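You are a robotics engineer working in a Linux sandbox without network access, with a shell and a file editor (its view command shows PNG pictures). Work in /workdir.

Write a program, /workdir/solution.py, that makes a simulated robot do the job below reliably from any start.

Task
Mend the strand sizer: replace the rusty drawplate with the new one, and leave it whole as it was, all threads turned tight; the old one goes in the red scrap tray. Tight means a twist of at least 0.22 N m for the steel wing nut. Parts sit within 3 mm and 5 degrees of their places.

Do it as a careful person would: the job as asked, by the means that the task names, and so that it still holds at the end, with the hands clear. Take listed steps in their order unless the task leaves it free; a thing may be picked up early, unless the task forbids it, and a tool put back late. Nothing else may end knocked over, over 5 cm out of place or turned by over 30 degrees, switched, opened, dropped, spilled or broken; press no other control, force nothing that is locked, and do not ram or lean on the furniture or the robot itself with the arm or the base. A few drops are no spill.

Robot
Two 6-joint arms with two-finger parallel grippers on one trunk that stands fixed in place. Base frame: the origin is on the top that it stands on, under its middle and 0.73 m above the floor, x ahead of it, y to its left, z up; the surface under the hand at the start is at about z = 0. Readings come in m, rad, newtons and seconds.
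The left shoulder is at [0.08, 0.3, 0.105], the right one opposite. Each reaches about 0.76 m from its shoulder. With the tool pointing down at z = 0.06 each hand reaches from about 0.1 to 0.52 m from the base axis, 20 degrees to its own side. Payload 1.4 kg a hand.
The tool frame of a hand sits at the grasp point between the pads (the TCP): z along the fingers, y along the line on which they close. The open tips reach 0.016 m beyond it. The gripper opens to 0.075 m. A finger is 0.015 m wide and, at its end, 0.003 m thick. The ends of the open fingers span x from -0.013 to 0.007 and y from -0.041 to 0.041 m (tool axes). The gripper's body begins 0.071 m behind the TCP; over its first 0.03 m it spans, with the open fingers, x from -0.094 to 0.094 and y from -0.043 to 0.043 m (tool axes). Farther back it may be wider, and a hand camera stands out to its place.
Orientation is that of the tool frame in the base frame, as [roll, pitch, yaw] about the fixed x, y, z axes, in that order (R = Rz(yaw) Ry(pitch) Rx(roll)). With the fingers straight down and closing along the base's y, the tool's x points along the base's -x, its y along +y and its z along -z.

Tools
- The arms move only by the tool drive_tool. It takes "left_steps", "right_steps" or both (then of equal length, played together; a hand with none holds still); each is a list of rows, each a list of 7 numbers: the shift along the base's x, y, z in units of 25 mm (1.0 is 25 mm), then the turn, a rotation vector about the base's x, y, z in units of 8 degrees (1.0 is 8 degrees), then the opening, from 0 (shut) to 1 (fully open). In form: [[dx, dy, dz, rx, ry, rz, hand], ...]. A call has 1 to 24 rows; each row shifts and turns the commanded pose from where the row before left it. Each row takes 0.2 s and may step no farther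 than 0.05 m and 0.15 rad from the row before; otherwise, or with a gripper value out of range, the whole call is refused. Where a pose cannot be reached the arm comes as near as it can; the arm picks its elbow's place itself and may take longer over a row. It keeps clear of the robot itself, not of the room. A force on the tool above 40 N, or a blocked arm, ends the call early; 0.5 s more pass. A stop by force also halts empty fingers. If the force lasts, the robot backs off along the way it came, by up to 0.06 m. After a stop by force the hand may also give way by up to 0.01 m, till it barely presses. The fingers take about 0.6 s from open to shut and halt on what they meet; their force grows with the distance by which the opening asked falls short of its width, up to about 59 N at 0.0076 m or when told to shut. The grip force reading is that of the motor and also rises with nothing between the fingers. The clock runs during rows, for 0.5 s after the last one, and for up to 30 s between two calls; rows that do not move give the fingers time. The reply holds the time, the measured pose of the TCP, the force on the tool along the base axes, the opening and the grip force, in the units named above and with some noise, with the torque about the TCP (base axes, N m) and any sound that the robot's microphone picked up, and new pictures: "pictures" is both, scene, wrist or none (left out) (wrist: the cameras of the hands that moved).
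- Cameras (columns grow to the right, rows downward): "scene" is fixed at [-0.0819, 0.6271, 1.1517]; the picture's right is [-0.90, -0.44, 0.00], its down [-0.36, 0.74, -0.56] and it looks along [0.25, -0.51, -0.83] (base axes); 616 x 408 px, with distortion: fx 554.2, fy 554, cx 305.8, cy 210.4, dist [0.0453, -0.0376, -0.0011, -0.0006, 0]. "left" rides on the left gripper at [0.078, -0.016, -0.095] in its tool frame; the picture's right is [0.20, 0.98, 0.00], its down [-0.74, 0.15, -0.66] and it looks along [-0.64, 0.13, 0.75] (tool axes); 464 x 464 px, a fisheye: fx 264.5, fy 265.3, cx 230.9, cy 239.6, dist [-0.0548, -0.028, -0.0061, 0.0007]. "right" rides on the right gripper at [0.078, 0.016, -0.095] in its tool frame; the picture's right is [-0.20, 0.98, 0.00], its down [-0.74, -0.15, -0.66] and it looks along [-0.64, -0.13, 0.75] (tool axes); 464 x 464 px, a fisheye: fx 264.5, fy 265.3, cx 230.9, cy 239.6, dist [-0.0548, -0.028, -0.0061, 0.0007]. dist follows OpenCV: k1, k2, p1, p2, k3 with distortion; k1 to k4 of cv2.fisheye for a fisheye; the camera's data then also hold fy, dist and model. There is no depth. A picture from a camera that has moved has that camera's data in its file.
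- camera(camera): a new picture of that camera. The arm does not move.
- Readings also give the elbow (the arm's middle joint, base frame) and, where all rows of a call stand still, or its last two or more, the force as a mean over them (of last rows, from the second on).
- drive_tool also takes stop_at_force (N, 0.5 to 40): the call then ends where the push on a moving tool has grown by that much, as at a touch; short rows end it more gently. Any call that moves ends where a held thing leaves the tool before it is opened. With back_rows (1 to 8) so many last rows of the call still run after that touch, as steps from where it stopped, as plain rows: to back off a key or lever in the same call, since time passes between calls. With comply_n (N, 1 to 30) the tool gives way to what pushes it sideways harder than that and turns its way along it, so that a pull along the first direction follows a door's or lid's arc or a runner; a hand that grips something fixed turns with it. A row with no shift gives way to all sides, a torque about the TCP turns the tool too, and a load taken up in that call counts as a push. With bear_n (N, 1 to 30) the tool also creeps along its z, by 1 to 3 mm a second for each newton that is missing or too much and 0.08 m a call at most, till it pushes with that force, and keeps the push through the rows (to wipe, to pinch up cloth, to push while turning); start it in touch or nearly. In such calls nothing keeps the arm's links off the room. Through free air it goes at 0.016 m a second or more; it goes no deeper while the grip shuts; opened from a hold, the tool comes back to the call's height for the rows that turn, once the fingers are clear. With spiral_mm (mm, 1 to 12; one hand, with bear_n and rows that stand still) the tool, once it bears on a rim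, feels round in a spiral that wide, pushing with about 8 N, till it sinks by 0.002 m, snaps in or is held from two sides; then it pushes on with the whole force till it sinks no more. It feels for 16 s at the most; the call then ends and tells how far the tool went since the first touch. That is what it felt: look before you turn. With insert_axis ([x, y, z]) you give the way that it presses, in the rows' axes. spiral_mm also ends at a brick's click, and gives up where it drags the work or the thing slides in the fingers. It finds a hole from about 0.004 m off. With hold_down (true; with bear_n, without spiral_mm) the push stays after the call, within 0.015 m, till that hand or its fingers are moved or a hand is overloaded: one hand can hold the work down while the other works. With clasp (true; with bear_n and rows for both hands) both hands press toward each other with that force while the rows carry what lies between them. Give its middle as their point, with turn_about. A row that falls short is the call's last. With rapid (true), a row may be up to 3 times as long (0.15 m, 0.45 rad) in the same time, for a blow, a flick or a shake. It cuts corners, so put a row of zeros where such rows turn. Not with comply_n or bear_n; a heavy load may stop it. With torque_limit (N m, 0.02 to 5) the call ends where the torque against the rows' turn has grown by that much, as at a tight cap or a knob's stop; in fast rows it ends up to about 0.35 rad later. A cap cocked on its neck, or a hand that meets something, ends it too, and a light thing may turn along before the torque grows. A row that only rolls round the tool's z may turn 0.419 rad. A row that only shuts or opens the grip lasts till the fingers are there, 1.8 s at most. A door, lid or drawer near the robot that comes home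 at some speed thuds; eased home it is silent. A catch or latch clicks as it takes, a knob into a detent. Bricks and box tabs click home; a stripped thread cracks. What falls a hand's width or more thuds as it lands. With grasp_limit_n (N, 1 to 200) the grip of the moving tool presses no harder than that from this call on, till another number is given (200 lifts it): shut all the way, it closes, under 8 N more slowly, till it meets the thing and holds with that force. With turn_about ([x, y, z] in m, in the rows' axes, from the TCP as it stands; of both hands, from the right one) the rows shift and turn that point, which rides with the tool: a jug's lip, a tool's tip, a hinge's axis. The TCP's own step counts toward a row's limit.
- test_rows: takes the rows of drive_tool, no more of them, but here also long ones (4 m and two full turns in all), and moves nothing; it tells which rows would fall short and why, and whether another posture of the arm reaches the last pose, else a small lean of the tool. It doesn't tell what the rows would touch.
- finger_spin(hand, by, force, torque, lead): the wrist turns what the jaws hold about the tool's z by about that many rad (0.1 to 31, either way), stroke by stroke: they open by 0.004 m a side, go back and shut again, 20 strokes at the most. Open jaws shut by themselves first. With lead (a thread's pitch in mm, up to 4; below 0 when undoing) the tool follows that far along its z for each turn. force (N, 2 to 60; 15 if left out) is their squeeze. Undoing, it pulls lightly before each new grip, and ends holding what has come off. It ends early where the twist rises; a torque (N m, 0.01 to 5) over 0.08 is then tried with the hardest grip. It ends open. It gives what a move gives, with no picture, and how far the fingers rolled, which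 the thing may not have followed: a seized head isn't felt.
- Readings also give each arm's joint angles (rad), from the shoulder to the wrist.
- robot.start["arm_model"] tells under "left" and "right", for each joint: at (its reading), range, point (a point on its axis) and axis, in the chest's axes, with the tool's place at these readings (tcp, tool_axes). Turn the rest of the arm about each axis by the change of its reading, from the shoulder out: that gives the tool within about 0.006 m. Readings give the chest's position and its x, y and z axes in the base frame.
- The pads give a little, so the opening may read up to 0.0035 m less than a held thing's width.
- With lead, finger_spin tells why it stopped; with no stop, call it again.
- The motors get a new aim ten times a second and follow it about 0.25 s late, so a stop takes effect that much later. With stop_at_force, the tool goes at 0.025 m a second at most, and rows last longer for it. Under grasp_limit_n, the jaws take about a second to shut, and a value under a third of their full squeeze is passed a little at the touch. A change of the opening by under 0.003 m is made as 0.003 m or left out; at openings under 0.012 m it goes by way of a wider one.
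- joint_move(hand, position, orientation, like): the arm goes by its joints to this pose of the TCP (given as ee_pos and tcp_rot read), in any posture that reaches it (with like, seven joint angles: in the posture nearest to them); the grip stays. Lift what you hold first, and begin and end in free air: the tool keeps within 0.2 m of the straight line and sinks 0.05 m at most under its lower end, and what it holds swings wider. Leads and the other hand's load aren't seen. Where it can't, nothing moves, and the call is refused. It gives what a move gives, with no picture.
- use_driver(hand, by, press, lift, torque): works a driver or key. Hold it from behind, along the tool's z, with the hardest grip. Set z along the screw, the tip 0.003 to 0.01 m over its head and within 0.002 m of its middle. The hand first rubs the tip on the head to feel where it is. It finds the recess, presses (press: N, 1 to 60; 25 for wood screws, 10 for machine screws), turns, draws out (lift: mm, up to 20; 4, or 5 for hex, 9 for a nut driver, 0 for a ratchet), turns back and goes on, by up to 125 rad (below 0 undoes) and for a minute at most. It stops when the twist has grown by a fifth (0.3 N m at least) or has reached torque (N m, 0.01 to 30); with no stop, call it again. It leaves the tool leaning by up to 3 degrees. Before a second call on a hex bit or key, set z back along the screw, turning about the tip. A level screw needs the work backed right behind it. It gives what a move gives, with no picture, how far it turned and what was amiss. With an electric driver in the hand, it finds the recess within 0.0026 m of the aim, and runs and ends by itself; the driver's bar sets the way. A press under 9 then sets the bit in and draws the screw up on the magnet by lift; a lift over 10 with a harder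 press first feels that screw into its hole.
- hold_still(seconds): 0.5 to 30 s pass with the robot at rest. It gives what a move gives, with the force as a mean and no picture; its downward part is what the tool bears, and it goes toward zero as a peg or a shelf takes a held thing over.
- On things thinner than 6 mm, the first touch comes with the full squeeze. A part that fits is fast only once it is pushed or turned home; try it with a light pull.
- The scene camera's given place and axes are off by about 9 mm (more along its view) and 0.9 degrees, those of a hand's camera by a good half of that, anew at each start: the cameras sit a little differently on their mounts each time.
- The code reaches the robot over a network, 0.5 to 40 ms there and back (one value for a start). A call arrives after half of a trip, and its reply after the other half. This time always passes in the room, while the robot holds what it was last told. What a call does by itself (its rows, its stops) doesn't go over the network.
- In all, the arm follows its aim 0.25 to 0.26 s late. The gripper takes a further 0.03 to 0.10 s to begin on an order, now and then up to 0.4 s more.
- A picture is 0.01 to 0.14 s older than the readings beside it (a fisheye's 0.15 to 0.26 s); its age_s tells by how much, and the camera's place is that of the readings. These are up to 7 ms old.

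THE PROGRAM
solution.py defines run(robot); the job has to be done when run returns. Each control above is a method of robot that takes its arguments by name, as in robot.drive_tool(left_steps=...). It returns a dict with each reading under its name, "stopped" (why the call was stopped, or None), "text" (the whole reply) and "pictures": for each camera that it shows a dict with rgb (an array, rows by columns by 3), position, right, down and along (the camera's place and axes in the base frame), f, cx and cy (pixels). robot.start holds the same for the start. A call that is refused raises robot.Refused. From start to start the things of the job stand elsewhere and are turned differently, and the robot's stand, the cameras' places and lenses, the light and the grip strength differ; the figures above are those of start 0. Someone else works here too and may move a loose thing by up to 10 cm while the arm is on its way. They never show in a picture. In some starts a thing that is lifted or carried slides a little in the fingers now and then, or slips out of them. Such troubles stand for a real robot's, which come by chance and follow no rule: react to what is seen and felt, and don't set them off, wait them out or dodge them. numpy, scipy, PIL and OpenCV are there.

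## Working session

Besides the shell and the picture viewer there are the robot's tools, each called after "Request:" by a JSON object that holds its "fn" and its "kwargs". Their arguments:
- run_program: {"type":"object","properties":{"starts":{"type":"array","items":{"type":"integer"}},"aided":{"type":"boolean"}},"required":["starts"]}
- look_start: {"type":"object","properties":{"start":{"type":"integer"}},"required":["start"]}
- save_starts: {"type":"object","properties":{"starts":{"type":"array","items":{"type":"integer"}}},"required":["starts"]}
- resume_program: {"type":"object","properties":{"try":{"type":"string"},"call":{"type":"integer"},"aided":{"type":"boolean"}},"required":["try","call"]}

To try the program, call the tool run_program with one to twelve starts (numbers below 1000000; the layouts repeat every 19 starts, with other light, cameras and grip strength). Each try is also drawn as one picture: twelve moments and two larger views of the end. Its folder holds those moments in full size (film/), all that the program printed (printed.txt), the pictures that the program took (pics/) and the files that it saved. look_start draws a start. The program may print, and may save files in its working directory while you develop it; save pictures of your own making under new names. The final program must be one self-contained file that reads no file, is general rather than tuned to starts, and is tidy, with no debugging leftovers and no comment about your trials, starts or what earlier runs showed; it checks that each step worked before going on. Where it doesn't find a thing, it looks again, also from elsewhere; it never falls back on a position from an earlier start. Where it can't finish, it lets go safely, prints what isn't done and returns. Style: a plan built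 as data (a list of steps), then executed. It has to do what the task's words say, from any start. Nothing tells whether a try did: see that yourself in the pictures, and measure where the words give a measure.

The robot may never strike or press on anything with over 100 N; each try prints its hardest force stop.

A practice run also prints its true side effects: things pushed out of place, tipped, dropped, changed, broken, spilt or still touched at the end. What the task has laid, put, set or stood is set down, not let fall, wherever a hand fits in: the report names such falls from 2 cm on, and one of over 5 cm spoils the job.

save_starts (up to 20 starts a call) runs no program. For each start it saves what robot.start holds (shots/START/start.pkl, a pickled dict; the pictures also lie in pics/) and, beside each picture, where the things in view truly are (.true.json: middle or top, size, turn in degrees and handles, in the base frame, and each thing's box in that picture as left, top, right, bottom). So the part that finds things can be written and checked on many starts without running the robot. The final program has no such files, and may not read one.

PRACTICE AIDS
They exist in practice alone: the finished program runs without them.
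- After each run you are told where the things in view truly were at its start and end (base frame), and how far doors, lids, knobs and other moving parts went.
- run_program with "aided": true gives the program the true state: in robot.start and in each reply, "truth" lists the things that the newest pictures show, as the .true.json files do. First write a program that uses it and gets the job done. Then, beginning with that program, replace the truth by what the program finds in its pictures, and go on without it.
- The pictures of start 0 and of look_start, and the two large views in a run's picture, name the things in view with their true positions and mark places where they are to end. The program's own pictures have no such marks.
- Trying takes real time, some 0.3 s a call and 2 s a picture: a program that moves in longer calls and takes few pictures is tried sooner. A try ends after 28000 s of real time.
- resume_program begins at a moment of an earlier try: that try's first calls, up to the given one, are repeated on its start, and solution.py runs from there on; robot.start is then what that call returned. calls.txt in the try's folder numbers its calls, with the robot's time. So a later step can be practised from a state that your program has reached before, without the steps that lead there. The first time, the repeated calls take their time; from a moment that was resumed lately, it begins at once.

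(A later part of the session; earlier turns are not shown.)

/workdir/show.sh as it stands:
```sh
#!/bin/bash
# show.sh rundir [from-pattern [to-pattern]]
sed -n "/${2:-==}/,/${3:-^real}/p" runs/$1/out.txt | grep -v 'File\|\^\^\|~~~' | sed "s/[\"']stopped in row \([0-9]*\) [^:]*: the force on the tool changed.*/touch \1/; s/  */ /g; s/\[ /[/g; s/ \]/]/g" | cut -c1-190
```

View /workdir/tmp/a.png

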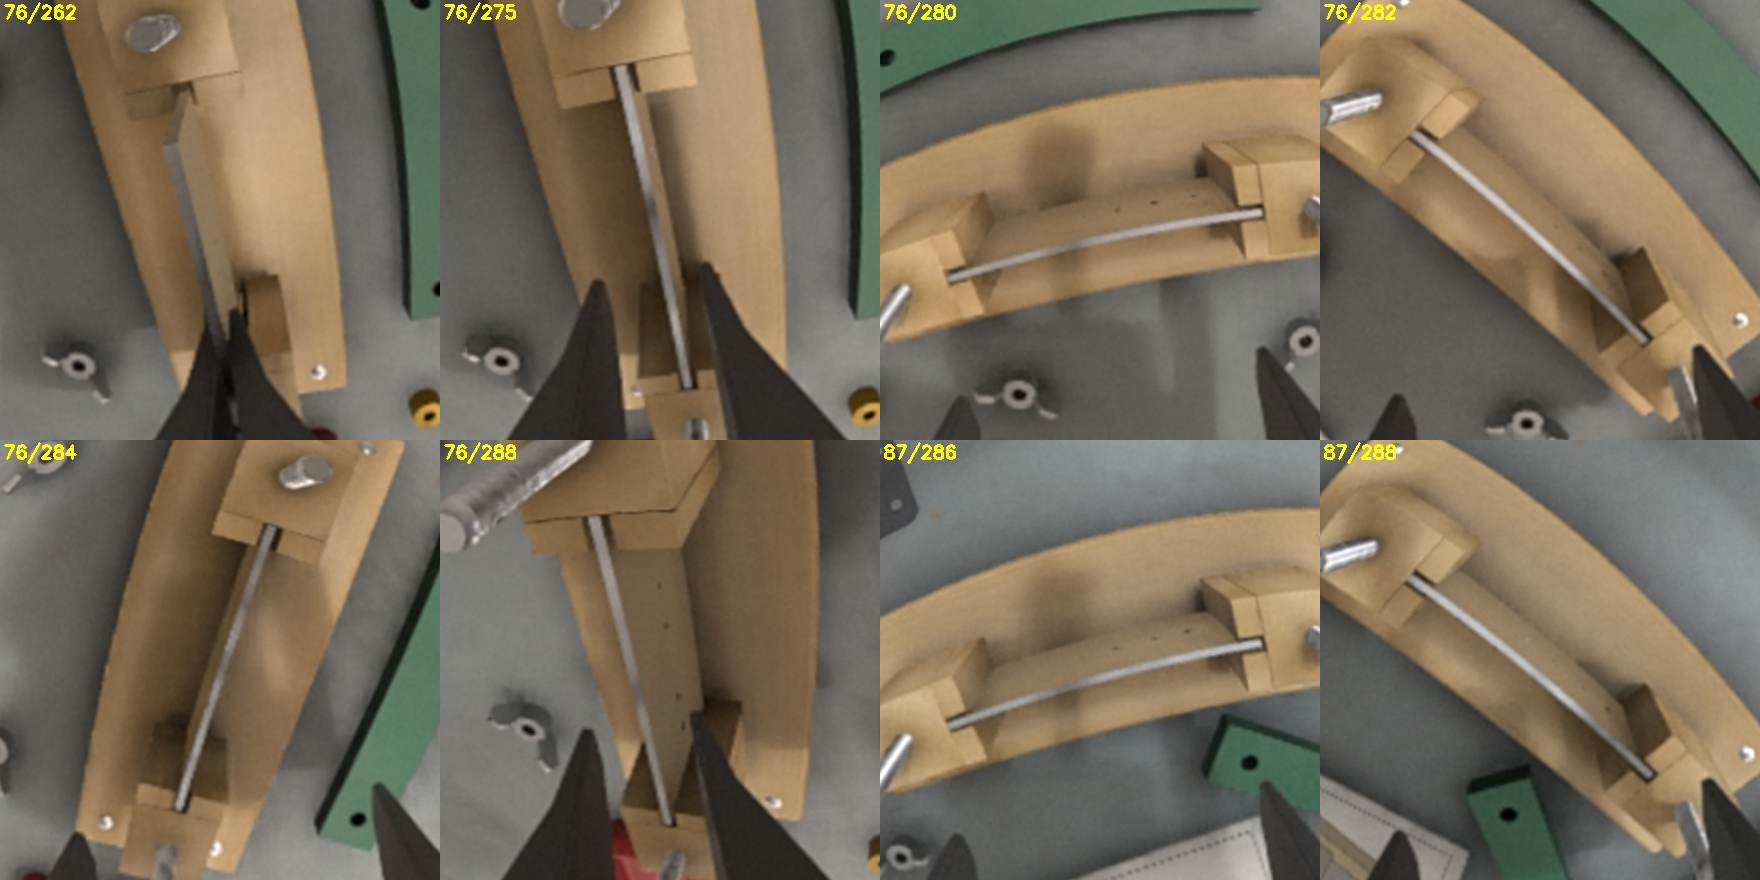

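```bash
cd /workdir && for s in 80 83 85; do echo "--- $s"; ./show.sh 023_start$s '== 7' '== 8' | grep -v '^ go\|oddities' | head -62 | cut -c1-150; done
```

```text
--- 80
== 7 put_on new plate call 267 t=466.9 real 1223
 choose #267 t=466.9 new plate right [0. 0. 50.] w 3/24 makeshift 0.00 lean 0 roll 74
 look 273 right tool [-2.54 -251.78 87.42] located False jump [0. 0. 0. 0. 0. 0.]
 follow #273 t=478.4 new plate True [-0.19 -249.54 7.09 -0. -0. -0.09]
 settle #274 t=479.5 miss 1.0 tool [-0.22 -248.67 87.3] roll 74 lag [-0. -1.1 0.5] F [-1.79 -1.11 -1.6] Tz 0.02 gap 23.8
 look 276 right tool [-1.59 -249.1 60.55] located False jump [0. 0. 0. 0. 0. 0.]
 follow #276 t=481.1 new plate True [-0.34 -249.23 7.43 -0. -0. -0.04]
 settle #280 t=484.6 miss 0.5 tool [-0.37 -248.9 57.19] roll 74 lag [0.4 -0.2 0.6] F [0.5 0.3 -0.4] Tz 0.04 gap 23.8
 grip #281 t=485.7 tool [-0.57 -248.9 57.06] roll 74 lag [0.2 -0.2 0.5] F [-0. 0.4 0.6] Tz 0.02 gap 2.0
 look 283 right tool [-1.01 -250.25 82.52] located False jump [0. 0. 0. 0. 0. 0.]
 felt 1 held [-0.84 -0.66 53.03] change [0.38 1.22 -3.39 0.27 -0.46 -0.61] at [-0.53 -249.36 29.49 0.27 -0.32 -0.66]
 truth [('drawplate', -1, -251, 59, -91.0, 0)]
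 lift #283 t=487.2 tool [-1.01 -250.25 82.52] roll 74 lag [-0.2 -1.6 -0.1] F [1.1 0.61 -2.6] Tz -0.01 gap 2.0
 look 288 right tool [-2.51 -0.9 142.41] located True jump [-1.66 0.34 -0.27 0.06 0.26 -0.13]
 felt True held [-0.84 -0.58 53.04] change [-0.08 -0. -0. -0.02 0.06 -0.02] at [-1.85 1.6 89.43 1.99 -0.55 -0.05]
 truth [('drawplate', -1, -2, 119, -90.0, 2)]
 settle #289 t=496.0 miss 0.8 tool [-0.02 -0.07 140.48] roll 35 lag [-0.5 0. 0.1] F [-1.98 -3.02 -2.8] Tz 0.04 gap 2.0
 look 290 right tool [1. 0.16 140.27] located True jump [1.02 0.23 -0.2 0.07 -0.13 0.1]
 felt True held [-0.86 -0.53 53.04] change [-0.05 0.02 -0. 0. 0.13 0.1] at [1.71 1.81 87.25 1.04 -0.54 0.06]
 truth [('drawplate', 2, -1, 117, -90.0, 1)]
 settle #295 t=500.0 miss 1.5 tool [-0.56 -1.75 136.06] roll 35 lag [-0.5 -0.9 -0.5] F [2.37 3.22 0.5] Tz 0.02 gap 2.0
 ! 296 [touch 5
 lower #296 t=501.8 above 1.6 tool [-0.04 -1.15 130.65] roll 35 lag [0. 0. 0.] F [-0.89 -1.11 -2.1] Tz -0.01 gap 2.0
Trouble: the new plate did not go in
 look 301 right tool [-0.21 -1.2 142.94] located True jump [0.54 -0.4 -0.26 -0.09 -0.05 0.13]
 felt True held [-0.93 -0.47 53.04] change [-0.07 0.07 -0. -0.05 0.11 -0.03] at [0.68 0.98 89.94 1.49 -0.69 -0.01]
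 truth [('drawplate', 0, -2, 120, -90.0, 1)]
 settle #302 t=506.3 miss 0.5 tool [0.1 -0.61 139.85] roll 35 lag [-0.1 0.1 0.] F [0.8 0.21 -1.1] Tz -0.01 gap 2.0
 look 303 right tool [0.12 -0.7 139.77] located True jump [0.03 -0.09 -0.08 -0.01 0.02 0.05]
 felt 1 held [-0.31 -0.3 52.81] change [-0.16 -0.62 0.24 -0.46 0.11 -0.09] at [0.56 0.38 86.98 0.52 -0.26 -0.11]
 truth [('drawplate', 0, -1, 117, -90.0, 1)]
 settle #304 t=508.4 miss 0.6 tool [-0.37 -1.13 136.79] roll 35 lag [-0.3 -0.4 0.] F [0.41 -0.7 -0.1] Tz -0.03 gap 2.0
 ! 305 [touch 5
 lower #305 t=509.9 above 1.8 tool [-0.07 -1.08 130.65] roll 35 lag [0. 0. 0.] F [1.38 2.61 1.7] Tz 0.02 gap 2.0
Trouble: the new plate did not go in
 look 308 right tool [0.42 0.64 141.32] located True jump [0.39 -0.27 -0.44 -0.06 -0.01 -0.01]
 felt True held [-0.33 -0.32 52.81] change [0.02 0.02 -0. 0.03 0.04 0.02] at [1.36 1.94 88.54 0.76 -0.74 0.11]
 truth [('drawplate', 0, 0, 118, -90.0, 1)]
 settle #311 t=514.2 miss 0.5 tool [-0.63 -0.64 139.81] roll 35 lag [-0. 1.3 -0.8] F [-0.89 -1.91 -2.6] Tz -0.04 gap 2.0
 look 312 right tool [-0.89 -0.81 139.33] located True jump [-0.26 -0.17 -0.48 -0.05 0.09 -0.05]
 felt True held [-0.36 -0.28 52.81] change [-0.04 0.03 -0. 0.05 0.04 -0.02] at [-0.33 0.11 86.53 0.38 -0.32 -0.25]
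 truth [('drawplate', -1, -1, 117, -90.0, 1)]
 settle #317 t=518.5 miss 0.5 tool [-0.72 -0.46 136.67] roll 35 lag [-0.2 0.9 -0.4] F [-2.09 -1.42 -1.9] Tz 0.03 gap 2.0
 lower #318 t=520.0 above -1.3 tool [0.08 0.06 127.54] roll 35 lag [0.1 1.5 0.2] F [1.78 2.11 -0.6] Tz -0.01 gap 2.0
 ! 320 [touch 6
 lower #320 t=524.2 above -2.0 tool [0.41 -0.42 75.07] roll 35 lag [0. 0. 0.] F [1.18 3.01 4.] Tz 0.00 gap 2.0
 release #323 t=527.1 tool [-0.73 -4.43 112.7] roll 36 lag [-0.3 -2.4 -0.4] F [-1.39 -1.91 -2.4] Tz -0.01 gap 24.1
 look 324 right tool [-0.92 -3.79 110.48] located True jump [-0.19 0.64 -2.22 0.05 0.13 0.15]
 truth [('drawplate', 0, -1, 52, -90.0, 0)]
 seated #324 t=527.1 new plate False [0. 0. 24.3 0. 0. 0.]
Trouble: the new plate does not sit in its place
 look 331 left tool [-8.05 -19.51 153.07] located True jump [-0.57 -1. 0.35 -0.24 -0.06 0.43]
 look 333 left tool [11. -14.17 149.73] located True jump [-1.09 0.37 -1. 0.29 0.19 -0.24]
 look 335 left tool [19.58 2.22 151.11] located True jump [-0.46 -0.69 0.14 -0.05 -0.02 -0.35]
 identify #335 t=544.2 new plate near [0. 0. 24.3] False merit 0.00 None
 look 341 right tool [14.11 -266.08 133.04] located True jump [0.23 -0.64 -0.16 -0.14 -0.02 -0.05]
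 look 343 right tool [20.07 -245.31 134.41] located True jump [1.44 -0.37 0.31 0.02 -0.26 -0.35]
 look 345 right tool [3.67 -231.56 133.56] located False jump [-0. 0. -0. 0. 0. -0.]
 identify #345 t=558.6 new plate near [-0.34 -249.23 7.43] True merit 1.35 [9.68 -254.18 -23.17] tilt 11
Trouble: no hand gets at the new plate
Trouble: no hand gets at the new plate
Trouble: no hand gets at the new plate
--- 83
== 7 put_on new plate call 292 t=495.1 real 1315
 choose #292 t=495.1 new plate right [0. 0. 50.] w 3/24 makeshift 0.00 lean 0 roll 104
 look 297 right tool [-0.09 -250. 85.82] located False jump [0. 0. 0. 0. 0. 0.]
 truth [('clamp bar', 122, -412, 8, 163.0, 0)]
 follow #297 t=504.2 new plate True [-0.57 -250.2 6.91 -0. 0. -0.18]
 settle #297 t=504.2 miss 1.7 tool [-0.09 -250. 85.82] roll 104 lag [0.7 -0.2 -0.8] F [-0.7 -0.31 -0.6] Tz -0.01 gap 24.0
 look 299 right tool [-1.9 -249.74 60.14] located False jump [0. 0. 0. 0. 0. 0.]
 follow #299 t=506.1 new plate True [-0.27 -249.48 7.32 -0. -0. 0.09]
 settle #300 t=507.2 miss 0.6 tool [0.22 -249.65 57.5] roll 103 lag [-0.1 0. 0.7] F [0.2 0.1 0.5] Tz -0.04 gap 24.0
 grip #301 t=508.5 tool [-0.07 -249.13 56.99] roll 104 lag [-0.4 0.5 0.2] F [-1.1 0.09 0.5] Tz -0.04 gap 1.9
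 look 303 right tool [-0.35 -248.87 81.64] located False jump [0. 0. 0. 0. 0. 0.]
 felt True held [0.22 -0.08 49.66] change [0.34 0.14 0.02 -0.17 -0.03 0.1] at [-0.22 -249.09 31.99 -0.17 -0.02 0.31]
 truth [('drawplate', 0, -250, 58, -89.0, 0)]
 lift #303 t=510.1 tool [-0.35 -248.87 81.64] roll 104 lag [-0.7 0.7 -1.1] F [0.3 -0.3 -1.3] Tz 0.03 gap 1.9
 look 308 right tool [-0.62 0.96 137.86] located True jump [-0.64 0.42 -0.39 0.05 0.13 0.03]
 felt True held [0.18 -0.04 49.66] change [-0.03 0.04 -0.01 0.08 -0.15 0.29] at [-0.79 0.92 88.2 0.07 0.13 0.15]
 truth [('drawplate', 0, 1, 115, -90.0, 0)]
 settle #309 t=518.8 miss 0.8 tool [0.23 -0.56 136.37] roll 40 lag [0.3 -0.1 -1.7] F [0.99 1.11 -0.9] Tz 0.02 gap 1.9
 look 310 right tool [0.39 -0.33 136.36] located True jump [0.16 0.23 -0.01 0.03 -0.05 0.09]
 felt True held [0.19 -0.11 49.67] change [0.06 -0.01 -0. 0.02 -0.07 -0.04] at [0.23 -0.45 86.69 0. 0.13 0.26]
 truth [('drawplate', 0, -1, 113, -90.0, 1)]
 settle #315 t=522.9 miss 1.4 tool [-0.76 -0.2 132.61] roll 40 lag [-0.5 -0.1 -2.3] F [-0.12 1.7 -0.9] Tz -0.01 gap 1.9
 ! 316 [touch 5
 lower #316 t=524.3 above 5.2 tool [0.06 0.08 130.82] roll 40 lag [0. 0. 0.] F [-0.29 -0.7 0.1] Tz 0.00 gap 1.9
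Trouble: the new plate did not go in
 look 321 right tool [18.81 -4.55 163.24] located True jump [-0.39 -0.11 -0.01 -0.08 0.05 0.03]
 felt False held [0.19 -0.11 49.67] change [0. 0. 0. 0. 0. 0.] at [18.94 -4.67 113.58 0.09 -0.39 -99.95]
 truth [('drawplate', 105, -59, 12, -23.0, 77), ('leaflet', 274, 83, 133, -98.0, 0)]
 look 323 right tool [13.63 14.81 164.15] located True jump [0.52 -0.37 -0.36 -0.04 -0. -0.8]
 felt False held [0.19 -0.11 49.67] change [0. 0. 0. 0. 0. 0.] at [14.26 15.33 114.49 0.96 -0.58 -40.89]
 truth [('drawplate', 105, -58, 11, -22.0, 77)]
 look 327 right tool [-7.92 20.49 165.68] located True jump [-0.29 0.86 0.59 0.2 -0.1 0.17]
 felt False held [0.19 -0.11 49.67] change [0. 0. 0. 0. 0. 0.] at [-7.71 20.78 116.02 0.43 -0.33 20.43]
 identify #327 t=539.7 clamp bar near [0. 0. 80.] False merit 0.00 None
 look 331 right tool [-36.08 -64.63 185.6] located True jump [-0.15 0.26 0.37 0.1 0. 0.1]
 felt False held [0.19 -0.11 49.67] change [0. 0. 0. 0. 0. 0.] at [-32.64 -61.13 136.18 4.15 -4.07 0.99]
 look 333 right tool [-36.23 -66.07 183.7] located True jump [-1.1 -0.81 -0.75 -0.29 0.21 0.93]
 felt False held [0.19 -0.11 49.67] change [0. 0. 0. 0. 0. 0.] at [-33.18 -63. 134.23 5.3 -1.12 -67.89]
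 look 335 right tool [-34.97 -64.68 184.68] located True jump [-0.86 0.19 0.44 -0.05 -0.19 1.12]
 felt False held [0.19 -0.11 49.67] change [0. 0. 0. 0. 0. 0.] at [-30.8 -60.73 135.35 7.92 2.72 -133.38]
 look 338 right tool [77.8 -411.8 136.64] located False jump [0. 0.01 0. 0. -0. 0.]
 felt False held [0.19 -0.11 49.67] change [0. 0. 0. 0. 0. 0.] at [77.83 -411.79 86.98 0.04 0.19 174.12]
 look 340 right tool [95.53 -405.31 135.35] located False jump [0. 0.01 0. 0. -0. 0.]
 felt False held [0.19 -0.11 49.67] change [0. 0. 0. 0. 0. 0.] at [95.53 -405.28 85.68 0.03 -0.15 -125.93]
 look 342 right tool [97.61 -384.35 135.12] located False jump [-0. 0. 0. 0. 0. 0.]
 felt False held [0.19 -0.11 49.67] change [0. 0. 0. 0. 0. 0.] at [97.46 -384.21 85.46 0.13 0.12 -65.88]
 identify #342 t=565.4 clamp bar near [130.51 -412.63 0.] True merit 1.51 [120.92 -409.25 -2.93] tilt 0
 look 347 right tool [-0.35 -0.16 139.35] located True jump [-0.56 0.38 -0.38 0.03 0.07 -0.06]
 felt False held [0.19 -0.11 49.67] change [0. 0. 0. 0. 0. 0.] at [-0.62 0.13 89.69 0.48 0.26 -0.38]
 settle #349 t=587.9 miss 0.9 tool [-0.22 0.86 136.29] roll 40 lag [-1.2 0.2 -0.5] F [-1.48 -1.62 -1.2] Tz -0.01 gap 74.5
 look 350 right tool [0.53 0.51 136.16] located True jump [0.76 -0.35 -0.13 -0.06 -0.12 -0.05]
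 felt False held [0.19 -0.11 49.67] change [0. 0. 0. 0. 0. 0.] at [0.6 0.44 86.49 0.06 -0.13 -0.09]
 settle #354 t=591.9 miss 0.4 tool [0.03 0.52 133.81] roll 40 lag [0.1 0.7 -0.9] F [0.31 -0.9 -0.7] Tz 0.02 gap 74.5
 lower #356 t=594.2 above -3.5 tool [-0.43 -0.24 122.15] roll 40 lag [-0.1 0.1 -1.2] F [0.8 0.21 0.2] Tz -0.02 gap 74.5
 lower #358 t=598.2 above -3.7 tool [0.31 0.29 70.31] roll 40 lag [0.1 -0.7 0.4] F [-0.02 1.4 1.] Tz -0.02 gap 74.5
 release #361 t=601.8 tool [0.01 0.17 110.82] roll 40 lag [0.5 0.2 -0.3] F [0.88 1.51 0.] Tz 0.02 gap 24.0
 look 362 right tool [-0.02 -0.33 108.45] located True jump [-0.03 -0.51 -2.37 -0.16 0.25 0.07]
 seated #362 t=601.8 new plate True [-0.01 -0.02 25.65 0.7 -0.3 0.1]
== 8 put_on clamp bar call 362 t=601.8 real 1580
--- 85
== 7 put_on new plate call 472 t=839.2 real 2092
 choose #472 t=839.2 new plate right [0. -15. 50.] w 3/24 makeshift 0.00 lean 5 roll 68
 look 478 right tool [-3.84 -266.45 83.83] located False jump [0. 0. 0. 0. 0. 0.]
 follow #478 t=850.0 new plate True [-1.61 -250.18 6.39 0. 0. -0.14]
 settle #479 t=851.1 miss 1.7 tool [-0.85 -263.75 86.93] roll 68 lag [-0.3 0.2 -2.7] F [-0.79 -0.81 -0.4] Tz -0.02 gap 23.7
 look 481 right tool [-1.96 -266.62 58.74] located False jump [0. 0. 0. 0. 0. 0.]
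 follow #481 t=852.7 new plate True [-1.08 -250.52 5.62 0. -0. -0.18]
 settle #482 t=853.9 miss 0.8 tool [-1.62 -265.02 55.8] roll 68 lag [-1. -0.7 -2.2] F [-1.6 -0.01 -0.2] Tz 0.04 gap 23.7
 grip #483 t=855.0 tool [-1.72 -265.01 55.81] roll 68 lag [-1.1 -0.7 -2.2] F [-0.7 0.59 3.7] Tz 0.03 gap 2.1
 look 485 right tool [-1.13 -264.19 81.31] located False jump [0. 0. 0. 0. 0. 0.]
 felt 1 held [-11.22 -0.48 53.87] change [-0.24 1.4 -2.49 -0.98 0.38 -0.27] at [-0.83 -248.36 28.61 -1.04 0.51 -0.49]
 truth [('drawplate', 1, -249, 59, -90.0, 0)]
 lift #485 t=856.5 tool [-1.13 -264.19 81.31] roll 68 lag [-0.5 0.1 -2.7] F [-0.5 -0.3 -1.5] Tz 0.01 gap 2.1
 look 490 right tool [-4.05 -15.81 138.19] located True jump [-2.64 0.22 -0.91 -0.14 0.47 0.06]
 felt True held [-11.36 -0.51 53.86] change [0.03 0.13 0.02 -0.03 0.05 -0.12] at [-3.61 0.79 85.71 -0.38 0.35 -0.34]
 truth [('drawplate', -2, -1, 116, -90.0, 1)]
 settle #492 t=866.0 miss 0.6 tool [-0.64 -17.29 139.88] roll 34 lag [-2. -0.3 -2.5] F [-0.98 -2.61 -1.9] Tz 0.03 gap 2.1
 look 493 right tool [0.25 -17.26 139.72] located True jump [0.89 0.03 -0.16 0.03 -0.13 0.08]
 felt True held [-11.37 -0.54 53.86] change [0.03 0.02 0. 0. -0.07 0.1] at [1.13 -0.22 87.38 0.09 -0.32 0.25]
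 truth [('drawplate', 0, -2, 117, -90.0, 1)]
 settle #498 t=869.9 miss 1.0 tool [-1.12 -17.36 135.69] roll 34 lag [-1.2 0.5 -2.9] F [2.68 3.42 -0.1] Tz -0.01 gap 2.1
 ! 499 [touch 5
 lower #499 t=871.8 above 2.4 tool [-1.71 -18.36 130.79] roll 34 lag [0. 0. 0.] F [-1.58 -2.81 -2.] Tz 0.02 gap 2.1
Trouble: the new plate did not go in
 look 502 right tool [1.15 -15.83 141.69] located True jump [-0.13 -0.19 -0.59 -0.09 0.08 0.]
 felt True held [-11.35 -0.56 53.87] change [0.02 -0.02 -0.01 0.03 -0.02 -0.] at [1.62 0.95 89.26 -0.14 0.18 0.12]
 truth [('drawplate', 1, 0, 119, -90.0, 1)]
 settle #504 t=875.3 miss 0.5 tool [-0.74 -17.17 139.72] roll 34 lag [2. 1.6 -1.1] F [-0.89 -2.01 -2.] Tz 0.02 gap 2.1
 look 505 right tool [-0.07 -17.42 139.39] located True jump [0.68 -0.25 -0.33 -0.03 -0.06 -0.]
 felt True held [-11.41 -0.53 53.87] change [-0.02 0.06 0.01 -0. 0.04 -0.04] at [0.56 -0.36 87.04 0.09 0.12 -0.22]
 settle #510 t=879.3 miss 0.9 tool [0.01 -17.28 136.19] roll 34 lag [2.1 1.9 0.1] F [-1.09 -1.61 -2.2] Tz -0.03 gap 2.1
 ! 511 [touch 5
 lower #511 t=880.9 above 2.3 tool [-1.21 -18.71 130.71] roll 34 lag [0. 0. 0.] F [-1.49 -2.01 -1.2] Tz -0.02 gap 2.1
Trouble: the new plate did not go in
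 look 514 right tool [-0.78 -16. 142.32] located True jump [-0.52 0.19 -0.2 0.02 0.1 0.04]
 felt True held [-11.4 -0.52 53.87] change [-0.01 -0.01 -0.01 0. -0.01 0.03] at [-0.21 1.27 90.04 0.35 0.04 0.22]
 truth [('drawplate', -1, 0, 120, -90.0, 1)]
 settle #518 t=885.9 miss 0.6 tool [-0.39 -17.13 139.07] roll 34 lag [0.4 1.5 -2.2] F [0.79 1.61 -1.5] Tz -0.03 gap 2.1
 look 519 right tool [-0.93 -17.01 138.75] located True jump [-0.54 0.11 -0.32 -0.02 0.11 0.01]
 felt True held [-11.41 -0.51 53.87] change [-0.01 0.02 -0. -0.03 -0.01 0.02] at [-0.63 0.12 86.41 0.14 0.29 0.26]
 truth [('drawplate', -1, -1, 116, -90.0, 1)]
 settle #524 t=890.0 miss 1.0 tool [-0.35 -16.89 137.36] roll 34 lag [0.2 1.6 1.9] F [0.5 -0.7 -1.6] Tz -0.01 gap 2.1
 ! 526 [touch 3
 lower #526 t=892.0 above 3.5 tool [-1.15 -18.16 131.85] roll 34 lag [0. 0. 0.] F [-0.59 -1.9 -2.5] Tz 0.01 gap 2.1
Trouble: the new plate did not go in
 look 529 right tool [-0.06 -16.53 140.33] located True jump [0. -0.76 -0.32 -0.17 0.06 0.01]
 felt True held [-11.45 -0.56 53.87] change [0.05 0.04 0.01 -0.04 -0.02 0.01] at [0.8 0.43 87.93 -0.14 -0.16 -0.09]
 truth [('drawplate', 0, -1, 118, -90.0, 1)]
 settle #531 t=895.5 miss 0.9 tool [-0.49 -16.67 140.04] roll 34 lag [0.2 0.3 -2.3] F [-1.38 -2.51 -2.7] Tz 0.06 gap 2.1
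 look 532 right tool [-0.8 -16.56 139.62] located True jump [-0.3 0.11 -0.42 -0.01 0.07 0.03]
 felt True held [-11.44 -0.56 53.88] change [-0.01 -0.01 -0. -0.04 -0.04 0.06] at [-0.33 0.77 87.34 0.23 0.19 0.1]
 truth [('drawplate', -1, 0, 117, -90.0, 1)]
 settle #537 t=899.6 miss 1.2 tool [-0.9 -17.27 135.25] roll 34 lag [0.9 -0.2 -2.8] F [0.51 -1.1 -1.2] Tz -0.03 gap 2.1
 lower #538 t=901.1 above -1.5 tool [-0.97 -15.7 126.86] roll 34 lag [0.5 1.2 -2.4] F [1.19 1.41 -0.7] Tz 0.01 gap 2.1
 ! 540 [touch 6
 lower #540 t=905.5 above -1.5 tool [-0.88 -14.08 75.18] roll 34 lag [0. 0. 0.] F [-2.18 -2.32 -0.8] Tz -0.01 gap 2.1
 release #543 t=908.9 tool [-2.35 -17.35 114.15] roll 34 lag [-0.7 -2.5 0.5] F [-1.3 -0.21 -1.1] Tz 0.02 gap 24.0
 look 544 right tool [-2.17 -17.11 112.12] located True jump [0.17 0.24 -2.04 -0.07 0.04 0.12]
 truth [('drawplate', 0, -1, 52, -90.0, 0)]
 seated #544 t=908.9 new plate False [0. 0. 24.3 0. 0. 0.]
Trouble: the new plate does not sit in its place
 look 552 left tool [-7.51 -20.08 151.66] located True jump [-1.45 0.49 0.39 0.1 0.18 0.26]
```

```bash
cd /workdir && ls && wc -l src/* && cat src/head.txt && cat src/a_geom.py && cat src/b_solids.py
```

```text
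__pycache__
ba.py
build.py
dev.py
dev0.py
drops.py
dv.py
ed.py
exp.py
kin.py
pics
runs
shapes_dev.py
sheet.py
shots
show.sh
solution.py
src
start0
stats.py
t1.py
t2.py
t3.py
t4.py
tmp
vis0.py
      0 src/__pycache__
     93 src/a_geom.py
     73 src/b_solids.py
    238 src/c_view.py
    178 src/d_things.py
    258 src/e_arm.py
    312 src/f_bench.py
    666 src/g_job.py
      5 src/head.txt
   1823 totalwc: src/__pycache__: Is a directory
```

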